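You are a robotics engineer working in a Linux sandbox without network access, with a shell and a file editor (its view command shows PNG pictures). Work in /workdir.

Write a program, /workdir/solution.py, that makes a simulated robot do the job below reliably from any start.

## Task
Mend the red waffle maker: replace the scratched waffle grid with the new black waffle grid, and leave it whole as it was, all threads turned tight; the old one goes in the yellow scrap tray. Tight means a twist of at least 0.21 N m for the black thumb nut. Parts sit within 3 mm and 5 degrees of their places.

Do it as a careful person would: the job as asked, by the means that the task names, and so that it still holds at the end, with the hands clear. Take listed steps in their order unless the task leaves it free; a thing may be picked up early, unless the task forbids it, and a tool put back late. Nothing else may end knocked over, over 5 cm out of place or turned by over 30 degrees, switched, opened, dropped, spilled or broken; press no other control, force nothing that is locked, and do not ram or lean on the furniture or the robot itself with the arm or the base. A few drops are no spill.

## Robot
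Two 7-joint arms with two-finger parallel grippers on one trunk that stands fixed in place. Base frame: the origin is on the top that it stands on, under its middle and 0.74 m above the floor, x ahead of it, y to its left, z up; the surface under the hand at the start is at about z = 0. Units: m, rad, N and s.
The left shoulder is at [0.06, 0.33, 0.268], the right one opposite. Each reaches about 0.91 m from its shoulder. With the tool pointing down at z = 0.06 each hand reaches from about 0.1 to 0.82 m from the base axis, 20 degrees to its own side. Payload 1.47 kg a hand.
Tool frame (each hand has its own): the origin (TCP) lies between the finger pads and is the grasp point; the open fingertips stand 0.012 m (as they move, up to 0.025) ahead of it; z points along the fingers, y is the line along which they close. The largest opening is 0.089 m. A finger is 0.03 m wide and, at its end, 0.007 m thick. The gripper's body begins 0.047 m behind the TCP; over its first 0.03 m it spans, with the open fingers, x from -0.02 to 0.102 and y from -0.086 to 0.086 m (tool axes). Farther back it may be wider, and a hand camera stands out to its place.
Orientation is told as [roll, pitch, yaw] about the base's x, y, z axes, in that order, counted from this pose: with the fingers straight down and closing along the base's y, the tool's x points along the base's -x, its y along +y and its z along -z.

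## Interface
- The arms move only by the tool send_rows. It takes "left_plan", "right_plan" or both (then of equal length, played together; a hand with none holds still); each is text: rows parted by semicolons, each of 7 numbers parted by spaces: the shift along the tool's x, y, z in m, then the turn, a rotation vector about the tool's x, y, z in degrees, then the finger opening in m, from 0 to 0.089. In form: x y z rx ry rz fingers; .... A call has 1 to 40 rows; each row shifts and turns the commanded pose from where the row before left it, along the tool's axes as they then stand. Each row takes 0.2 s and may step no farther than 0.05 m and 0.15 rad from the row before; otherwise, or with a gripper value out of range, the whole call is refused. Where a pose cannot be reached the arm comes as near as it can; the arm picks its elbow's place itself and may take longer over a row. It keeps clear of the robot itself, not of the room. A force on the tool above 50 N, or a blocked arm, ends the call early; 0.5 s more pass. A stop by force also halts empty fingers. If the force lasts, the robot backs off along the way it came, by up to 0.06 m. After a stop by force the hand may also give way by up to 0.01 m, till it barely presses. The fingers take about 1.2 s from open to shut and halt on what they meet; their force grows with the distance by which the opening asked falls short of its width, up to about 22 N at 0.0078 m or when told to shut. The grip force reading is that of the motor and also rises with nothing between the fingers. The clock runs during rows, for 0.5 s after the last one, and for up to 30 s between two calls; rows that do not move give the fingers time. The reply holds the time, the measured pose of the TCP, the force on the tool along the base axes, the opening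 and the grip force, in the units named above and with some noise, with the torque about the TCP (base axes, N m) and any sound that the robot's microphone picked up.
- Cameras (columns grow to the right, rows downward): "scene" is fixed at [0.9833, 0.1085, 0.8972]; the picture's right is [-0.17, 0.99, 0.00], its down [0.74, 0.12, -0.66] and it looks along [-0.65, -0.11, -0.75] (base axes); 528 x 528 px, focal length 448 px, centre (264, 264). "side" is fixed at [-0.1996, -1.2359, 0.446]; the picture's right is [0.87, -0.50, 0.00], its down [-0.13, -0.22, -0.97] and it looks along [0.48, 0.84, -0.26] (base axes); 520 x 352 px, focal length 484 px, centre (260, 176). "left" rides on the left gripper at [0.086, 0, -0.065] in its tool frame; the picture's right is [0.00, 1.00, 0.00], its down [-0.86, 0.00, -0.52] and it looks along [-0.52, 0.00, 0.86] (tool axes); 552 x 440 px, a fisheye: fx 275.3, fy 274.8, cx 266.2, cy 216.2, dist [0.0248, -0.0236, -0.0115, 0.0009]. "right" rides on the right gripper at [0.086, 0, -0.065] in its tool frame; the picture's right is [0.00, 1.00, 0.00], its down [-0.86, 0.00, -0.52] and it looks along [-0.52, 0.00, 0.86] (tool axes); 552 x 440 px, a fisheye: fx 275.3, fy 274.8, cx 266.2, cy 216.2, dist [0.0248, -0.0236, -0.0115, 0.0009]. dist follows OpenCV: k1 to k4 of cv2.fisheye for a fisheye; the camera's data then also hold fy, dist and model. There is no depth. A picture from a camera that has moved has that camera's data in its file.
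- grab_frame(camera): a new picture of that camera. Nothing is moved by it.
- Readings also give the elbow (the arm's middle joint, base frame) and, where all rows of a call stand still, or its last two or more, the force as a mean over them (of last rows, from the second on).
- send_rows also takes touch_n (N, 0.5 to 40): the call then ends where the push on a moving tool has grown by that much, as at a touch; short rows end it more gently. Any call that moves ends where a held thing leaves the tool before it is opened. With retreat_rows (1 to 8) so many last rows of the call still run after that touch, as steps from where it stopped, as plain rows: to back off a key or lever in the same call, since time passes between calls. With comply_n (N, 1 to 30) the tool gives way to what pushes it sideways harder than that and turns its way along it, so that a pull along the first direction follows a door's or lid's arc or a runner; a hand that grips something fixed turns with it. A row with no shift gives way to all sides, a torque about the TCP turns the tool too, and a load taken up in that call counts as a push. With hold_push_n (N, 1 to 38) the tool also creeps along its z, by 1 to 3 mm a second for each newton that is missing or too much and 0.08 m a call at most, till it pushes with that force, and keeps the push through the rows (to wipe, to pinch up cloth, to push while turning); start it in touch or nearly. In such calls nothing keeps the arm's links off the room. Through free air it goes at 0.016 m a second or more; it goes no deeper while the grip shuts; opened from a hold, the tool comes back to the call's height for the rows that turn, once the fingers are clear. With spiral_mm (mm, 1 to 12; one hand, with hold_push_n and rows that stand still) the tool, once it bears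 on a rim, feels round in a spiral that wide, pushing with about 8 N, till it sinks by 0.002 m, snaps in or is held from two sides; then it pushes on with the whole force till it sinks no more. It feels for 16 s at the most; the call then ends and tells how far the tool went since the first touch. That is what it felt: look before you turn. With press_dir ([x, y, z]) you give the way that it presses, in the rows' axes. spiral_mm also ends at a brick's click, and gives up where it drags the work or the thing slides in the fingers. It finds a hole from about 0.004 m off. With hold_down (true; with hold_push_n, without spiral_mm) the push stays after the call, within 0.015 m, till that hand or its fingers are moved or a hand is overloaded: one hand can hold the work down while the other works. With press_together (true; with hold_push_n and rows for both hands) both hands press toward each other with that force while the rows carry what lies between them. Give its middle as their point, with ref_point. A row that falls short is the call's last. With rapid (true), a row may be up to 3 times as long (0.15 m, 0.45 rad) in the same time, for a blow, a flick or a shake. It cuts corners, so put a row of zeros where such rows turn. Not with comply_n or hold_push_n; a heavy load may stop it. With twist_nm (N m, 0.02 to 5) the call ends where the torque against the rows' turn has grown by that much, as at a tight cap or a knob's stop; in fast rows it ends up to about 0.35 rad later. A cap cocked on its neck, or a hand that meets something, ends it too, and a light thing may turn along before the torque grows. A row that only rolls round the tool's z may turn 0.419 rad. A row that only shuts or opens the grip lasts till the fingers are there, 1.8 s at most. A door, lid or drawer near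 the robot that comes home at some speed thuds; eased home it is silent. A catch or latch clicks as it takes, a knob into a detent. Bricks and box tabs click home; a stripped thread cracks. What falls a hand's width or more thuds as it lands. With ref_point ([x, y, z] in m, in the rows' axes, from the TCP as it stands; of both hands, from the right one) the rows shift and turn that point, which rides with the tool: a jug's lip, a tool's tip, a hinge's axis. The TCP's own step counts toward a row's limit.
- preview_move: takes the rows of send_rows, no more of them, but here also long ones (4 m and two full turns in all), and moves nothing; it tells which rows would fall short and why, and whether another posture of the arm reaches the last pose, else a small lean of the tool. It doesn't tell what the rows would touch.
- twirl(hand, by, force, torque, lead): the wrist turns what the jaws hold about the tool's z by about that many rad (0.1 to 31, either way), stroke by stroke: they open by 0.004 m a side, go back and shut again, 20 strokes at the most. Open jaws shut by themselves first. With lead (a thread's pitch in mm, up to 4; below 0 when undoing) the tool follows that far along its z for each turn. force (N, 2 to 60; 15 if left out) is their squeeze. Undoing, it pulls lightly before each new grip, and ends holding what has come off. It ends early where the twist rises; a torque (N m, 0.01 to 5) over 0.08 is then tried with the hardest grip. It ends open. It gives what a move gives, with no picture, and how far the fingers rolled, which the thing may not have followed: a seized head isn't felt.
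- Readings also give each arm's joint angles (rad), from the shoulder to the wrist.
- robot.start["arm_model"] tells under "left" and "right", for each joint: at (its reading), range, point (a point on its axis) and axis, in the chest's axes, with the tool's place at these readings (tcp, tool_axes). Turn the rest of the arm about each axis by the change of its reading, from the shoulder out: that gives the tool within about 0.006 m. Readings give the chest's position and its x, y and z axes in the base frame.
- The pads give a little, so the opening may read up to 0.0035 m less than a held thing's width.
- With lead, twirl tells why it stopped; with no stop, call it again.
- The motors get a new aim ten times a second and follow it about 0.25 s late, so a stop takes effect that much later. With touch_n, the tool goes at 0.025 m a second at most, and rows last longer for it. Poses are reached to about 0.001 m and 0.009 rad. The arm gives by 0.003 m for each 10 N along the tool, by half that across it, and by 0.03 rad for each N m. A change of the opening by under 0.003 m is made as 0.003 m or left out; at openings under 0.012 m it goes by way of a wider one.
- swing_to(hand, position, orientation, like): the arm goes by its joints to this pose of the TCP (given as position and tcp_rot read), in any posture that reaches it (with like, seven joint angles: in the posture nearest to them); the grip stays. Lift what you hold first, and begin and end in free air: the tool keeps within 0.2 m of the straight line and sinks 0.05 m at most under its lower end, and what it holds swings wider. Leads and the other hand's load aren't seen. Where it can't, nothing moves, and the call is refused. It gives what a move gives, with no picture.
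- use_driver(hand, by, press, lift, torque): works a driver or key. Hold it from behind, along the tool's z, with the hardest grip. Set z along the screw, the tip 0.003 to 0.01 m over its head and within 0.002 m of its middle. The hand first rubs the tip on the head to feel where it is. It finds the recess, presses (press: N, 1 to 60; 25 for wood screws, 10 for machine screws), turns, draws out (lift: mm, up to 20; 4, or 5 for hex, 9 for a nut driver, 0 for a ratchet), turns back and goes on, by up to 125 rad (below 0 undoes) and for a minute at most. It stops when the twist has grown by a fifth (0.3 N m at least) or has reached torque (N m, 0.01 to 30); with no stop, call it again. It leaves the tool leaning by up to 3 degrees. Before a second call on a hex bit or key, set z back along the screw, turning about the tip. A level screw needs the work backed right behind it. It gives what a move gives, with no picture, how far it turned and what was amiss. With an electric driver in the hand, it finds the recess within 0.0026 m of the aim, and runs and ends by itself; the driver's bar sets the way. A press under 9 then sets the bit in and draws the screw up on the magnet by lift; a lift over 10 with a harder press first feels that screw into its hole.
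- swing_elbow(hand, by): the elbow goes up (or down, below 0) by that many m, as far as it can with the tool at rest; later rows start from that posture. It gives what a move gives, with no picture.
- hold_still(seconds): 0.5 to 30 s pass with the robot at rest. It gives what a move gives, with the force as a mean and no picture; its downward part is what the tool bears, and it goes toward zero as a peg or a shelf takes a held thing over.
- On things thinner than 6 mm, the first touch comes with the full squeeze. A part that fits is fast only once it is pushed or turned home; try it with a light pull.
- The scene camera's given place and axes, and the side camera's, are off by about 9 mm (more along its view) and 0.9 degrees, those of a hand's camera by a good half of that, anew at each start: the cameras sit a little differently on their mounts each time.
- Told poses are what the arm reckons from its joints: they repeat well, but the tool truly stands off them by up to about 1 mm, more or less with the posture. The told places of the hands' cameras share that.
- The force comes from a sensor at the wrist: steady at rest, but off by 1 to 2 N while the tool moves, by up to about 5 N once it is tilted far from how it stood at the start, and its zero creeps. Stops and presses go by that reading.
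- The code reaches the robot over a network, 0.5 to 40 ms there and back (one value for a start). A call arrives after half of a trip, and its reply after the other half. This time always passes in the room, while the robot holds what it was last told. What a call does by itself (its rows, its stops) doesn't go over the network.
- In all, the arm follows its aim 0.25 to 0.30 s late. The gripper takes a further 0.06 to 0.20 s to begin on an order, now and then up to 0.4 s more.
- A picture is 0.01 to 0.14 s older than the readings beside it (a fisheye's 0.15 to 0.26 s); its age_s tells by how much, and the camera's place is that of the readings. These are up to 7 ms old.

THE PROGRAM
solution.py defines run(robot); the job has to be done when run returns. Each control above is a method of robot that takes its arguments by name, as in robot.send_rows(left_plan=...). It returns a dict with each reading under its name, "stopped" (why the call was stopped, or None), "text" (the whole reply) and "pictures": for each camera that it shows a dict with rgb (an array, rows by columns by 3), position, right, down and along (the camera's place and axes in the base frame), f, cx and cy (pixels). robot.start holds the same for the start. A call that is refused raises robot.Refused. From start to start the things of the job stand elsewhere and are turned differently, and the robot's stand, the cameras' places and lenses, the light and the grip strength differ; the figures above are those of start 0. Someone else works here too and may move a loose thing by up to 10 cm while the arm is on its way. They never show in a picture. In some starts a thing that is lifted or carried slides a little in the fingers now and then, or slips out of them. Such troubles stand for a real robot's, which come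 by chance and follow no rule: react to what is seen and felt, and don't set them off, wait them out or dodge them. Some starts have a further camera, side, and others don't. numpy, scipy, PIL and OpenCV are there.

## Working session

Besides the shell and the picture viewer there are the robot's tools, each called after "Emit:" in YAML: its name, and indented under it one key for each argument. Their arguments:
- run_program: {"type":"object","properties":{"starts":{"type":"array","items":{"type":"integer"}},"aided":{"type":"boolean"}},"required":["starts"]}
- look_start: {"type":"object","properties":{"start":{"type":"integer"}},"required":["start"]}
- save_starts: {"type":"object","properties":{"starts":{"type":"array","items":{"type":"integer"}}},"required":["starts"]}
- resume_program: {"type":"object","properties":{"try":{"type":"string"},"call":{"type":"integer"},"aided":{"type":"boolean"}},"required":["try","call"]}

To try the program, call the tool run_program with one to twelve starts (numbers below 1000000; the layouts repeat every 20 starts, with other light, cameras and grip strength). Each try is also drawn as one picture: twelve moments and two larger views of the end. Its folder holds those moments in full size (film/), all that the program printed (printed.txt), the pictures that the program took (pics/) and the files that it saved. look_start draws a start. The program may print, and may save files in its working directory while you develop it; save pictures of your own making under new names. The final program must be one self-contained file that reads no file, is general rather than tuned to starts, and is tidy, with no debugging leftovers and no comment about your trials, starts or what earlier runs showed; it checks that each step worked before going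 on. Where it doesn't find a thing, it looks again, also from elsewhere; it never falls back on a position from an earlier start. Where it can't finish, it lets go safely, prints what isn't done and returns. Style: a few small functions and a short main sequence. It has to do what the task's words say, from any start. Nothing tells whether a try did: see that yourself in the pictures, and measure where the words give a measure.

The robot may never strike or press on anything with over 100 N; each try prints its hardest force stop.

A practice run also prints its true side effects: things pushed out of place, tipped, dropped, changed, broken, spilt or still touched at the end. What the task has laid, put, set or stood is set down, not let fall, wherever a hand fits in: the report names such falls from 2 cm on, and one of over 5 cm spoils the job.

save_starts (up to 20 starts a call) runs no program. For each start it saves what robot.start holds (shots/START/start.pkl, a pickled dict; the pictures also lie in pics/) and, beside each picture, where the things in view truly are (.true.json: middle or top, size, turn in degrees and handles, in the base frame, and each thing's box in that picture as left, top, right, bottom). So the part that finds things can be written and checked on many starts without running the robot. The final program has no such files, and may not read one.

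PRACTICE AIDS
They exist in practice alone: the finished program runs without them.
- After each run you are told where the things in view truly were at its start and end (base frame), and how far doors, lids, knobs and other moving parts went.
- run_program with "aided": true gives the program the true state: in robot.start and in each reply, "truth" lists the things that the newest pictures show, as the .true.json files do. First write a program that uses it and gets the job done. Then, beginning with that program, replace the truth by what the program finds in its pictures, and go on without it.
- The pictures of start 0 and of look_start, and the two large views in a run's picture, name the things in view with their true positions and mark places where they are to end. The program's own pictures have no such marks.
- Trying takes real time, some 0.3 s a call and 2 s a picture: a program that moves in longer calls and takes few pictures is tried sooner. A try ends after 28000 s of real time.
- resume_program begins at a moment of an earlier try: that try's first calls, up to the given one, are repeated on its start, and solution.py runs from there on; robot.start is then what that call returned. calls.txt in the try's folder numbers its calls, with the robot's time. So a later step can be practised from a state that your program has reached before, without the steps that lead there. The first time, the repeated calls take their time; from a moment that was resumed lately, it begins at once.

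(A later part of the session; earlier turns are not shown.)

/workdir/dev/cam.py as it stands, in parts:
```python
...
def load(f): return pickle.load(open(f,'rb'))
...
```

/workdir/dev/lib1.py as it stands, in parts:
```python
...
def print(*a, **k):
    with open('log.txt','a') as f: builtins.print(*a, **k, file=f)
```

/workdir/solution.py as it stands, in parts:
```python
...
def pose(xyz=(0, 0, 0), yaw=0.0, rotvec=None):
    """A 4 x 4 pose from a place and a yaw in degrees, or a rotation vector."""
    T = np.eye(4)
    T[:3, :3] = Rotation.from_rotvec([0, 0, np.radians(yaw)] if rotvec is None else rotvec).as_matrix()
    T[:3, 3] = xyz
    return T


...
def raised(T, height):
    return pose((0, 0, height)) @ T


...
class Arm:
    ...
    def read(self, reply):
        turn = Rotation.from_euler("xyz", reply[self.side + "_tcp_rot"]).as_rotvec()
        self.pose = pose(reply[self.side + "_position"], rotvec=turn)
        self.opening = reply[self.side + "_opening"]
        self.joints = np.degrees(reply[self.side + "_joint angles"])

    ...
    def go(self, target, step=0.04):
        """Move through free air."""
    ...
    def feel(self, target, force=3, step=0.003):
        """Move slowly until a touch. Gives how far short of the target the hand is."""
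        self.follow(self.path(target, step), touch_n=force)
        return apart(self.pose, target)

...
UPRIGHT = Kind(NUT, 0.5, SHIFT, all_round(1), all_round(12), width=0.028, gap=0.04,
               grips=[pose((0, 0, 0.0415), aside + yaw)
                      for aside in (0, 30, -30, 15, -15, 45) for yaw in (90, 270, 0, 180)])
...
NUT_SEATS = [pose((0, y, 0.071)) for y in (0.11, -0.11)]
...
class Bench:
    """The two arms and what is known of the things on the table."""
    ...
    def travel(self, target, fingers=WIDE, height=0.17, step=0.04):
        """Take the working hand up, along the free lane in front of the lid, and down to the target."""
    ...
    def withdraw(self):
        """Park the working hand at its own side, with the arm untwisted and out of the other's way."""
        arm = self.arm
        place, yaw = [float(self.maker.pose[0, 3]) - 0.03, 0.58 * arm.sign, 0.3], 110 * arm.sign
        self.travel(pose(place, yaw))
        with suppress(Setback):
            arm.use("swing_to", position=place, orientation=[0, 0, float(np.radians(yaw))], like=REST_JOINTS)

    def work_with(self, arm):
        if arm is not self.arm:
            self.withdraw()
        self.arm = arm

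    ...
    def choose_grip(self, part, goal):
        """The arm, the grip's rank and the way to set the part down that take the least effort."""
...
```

View /workdir/runs/038_start111/film.png

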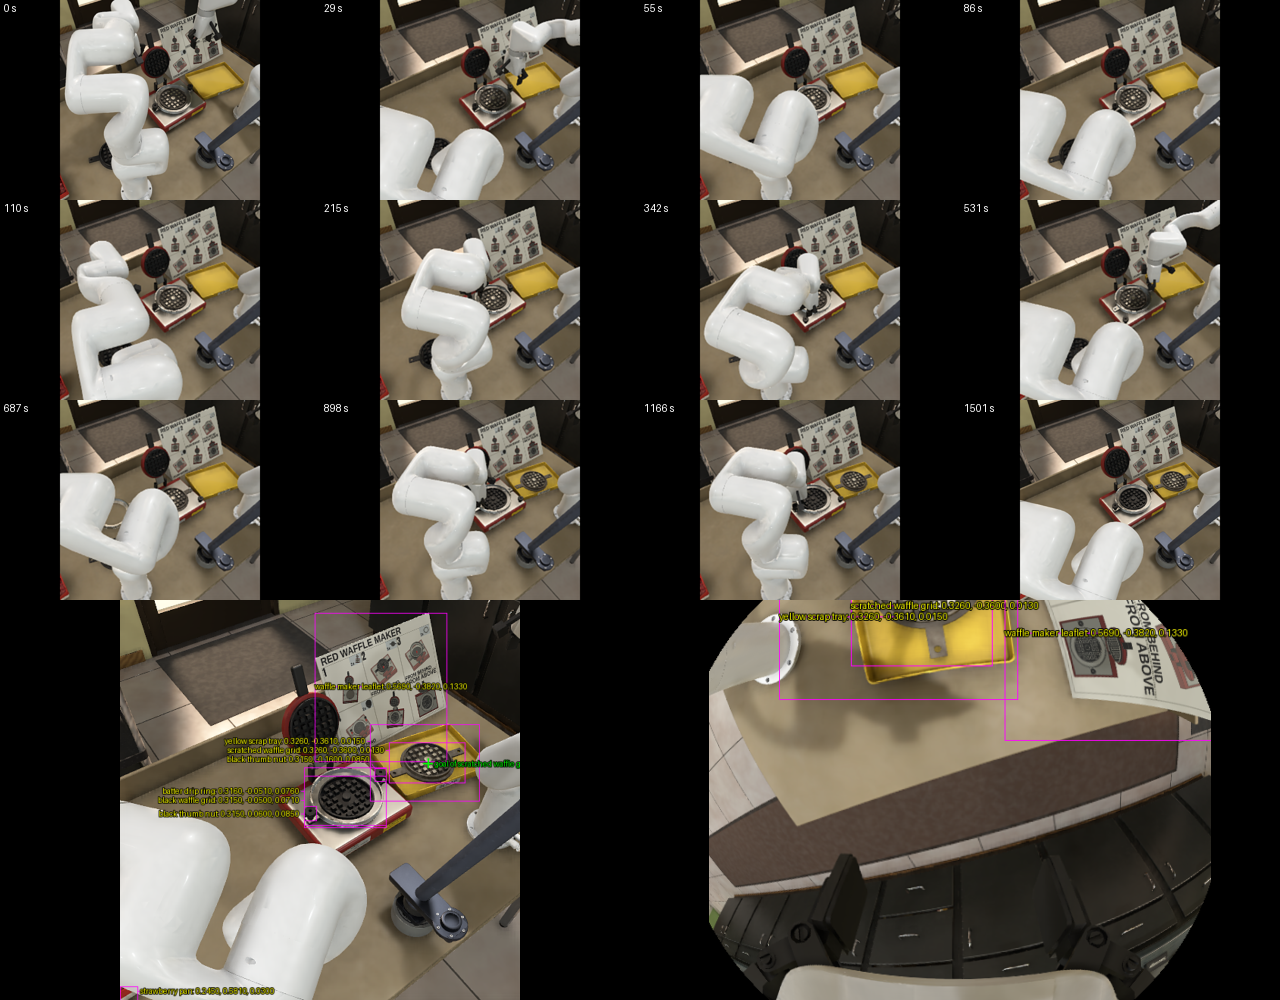

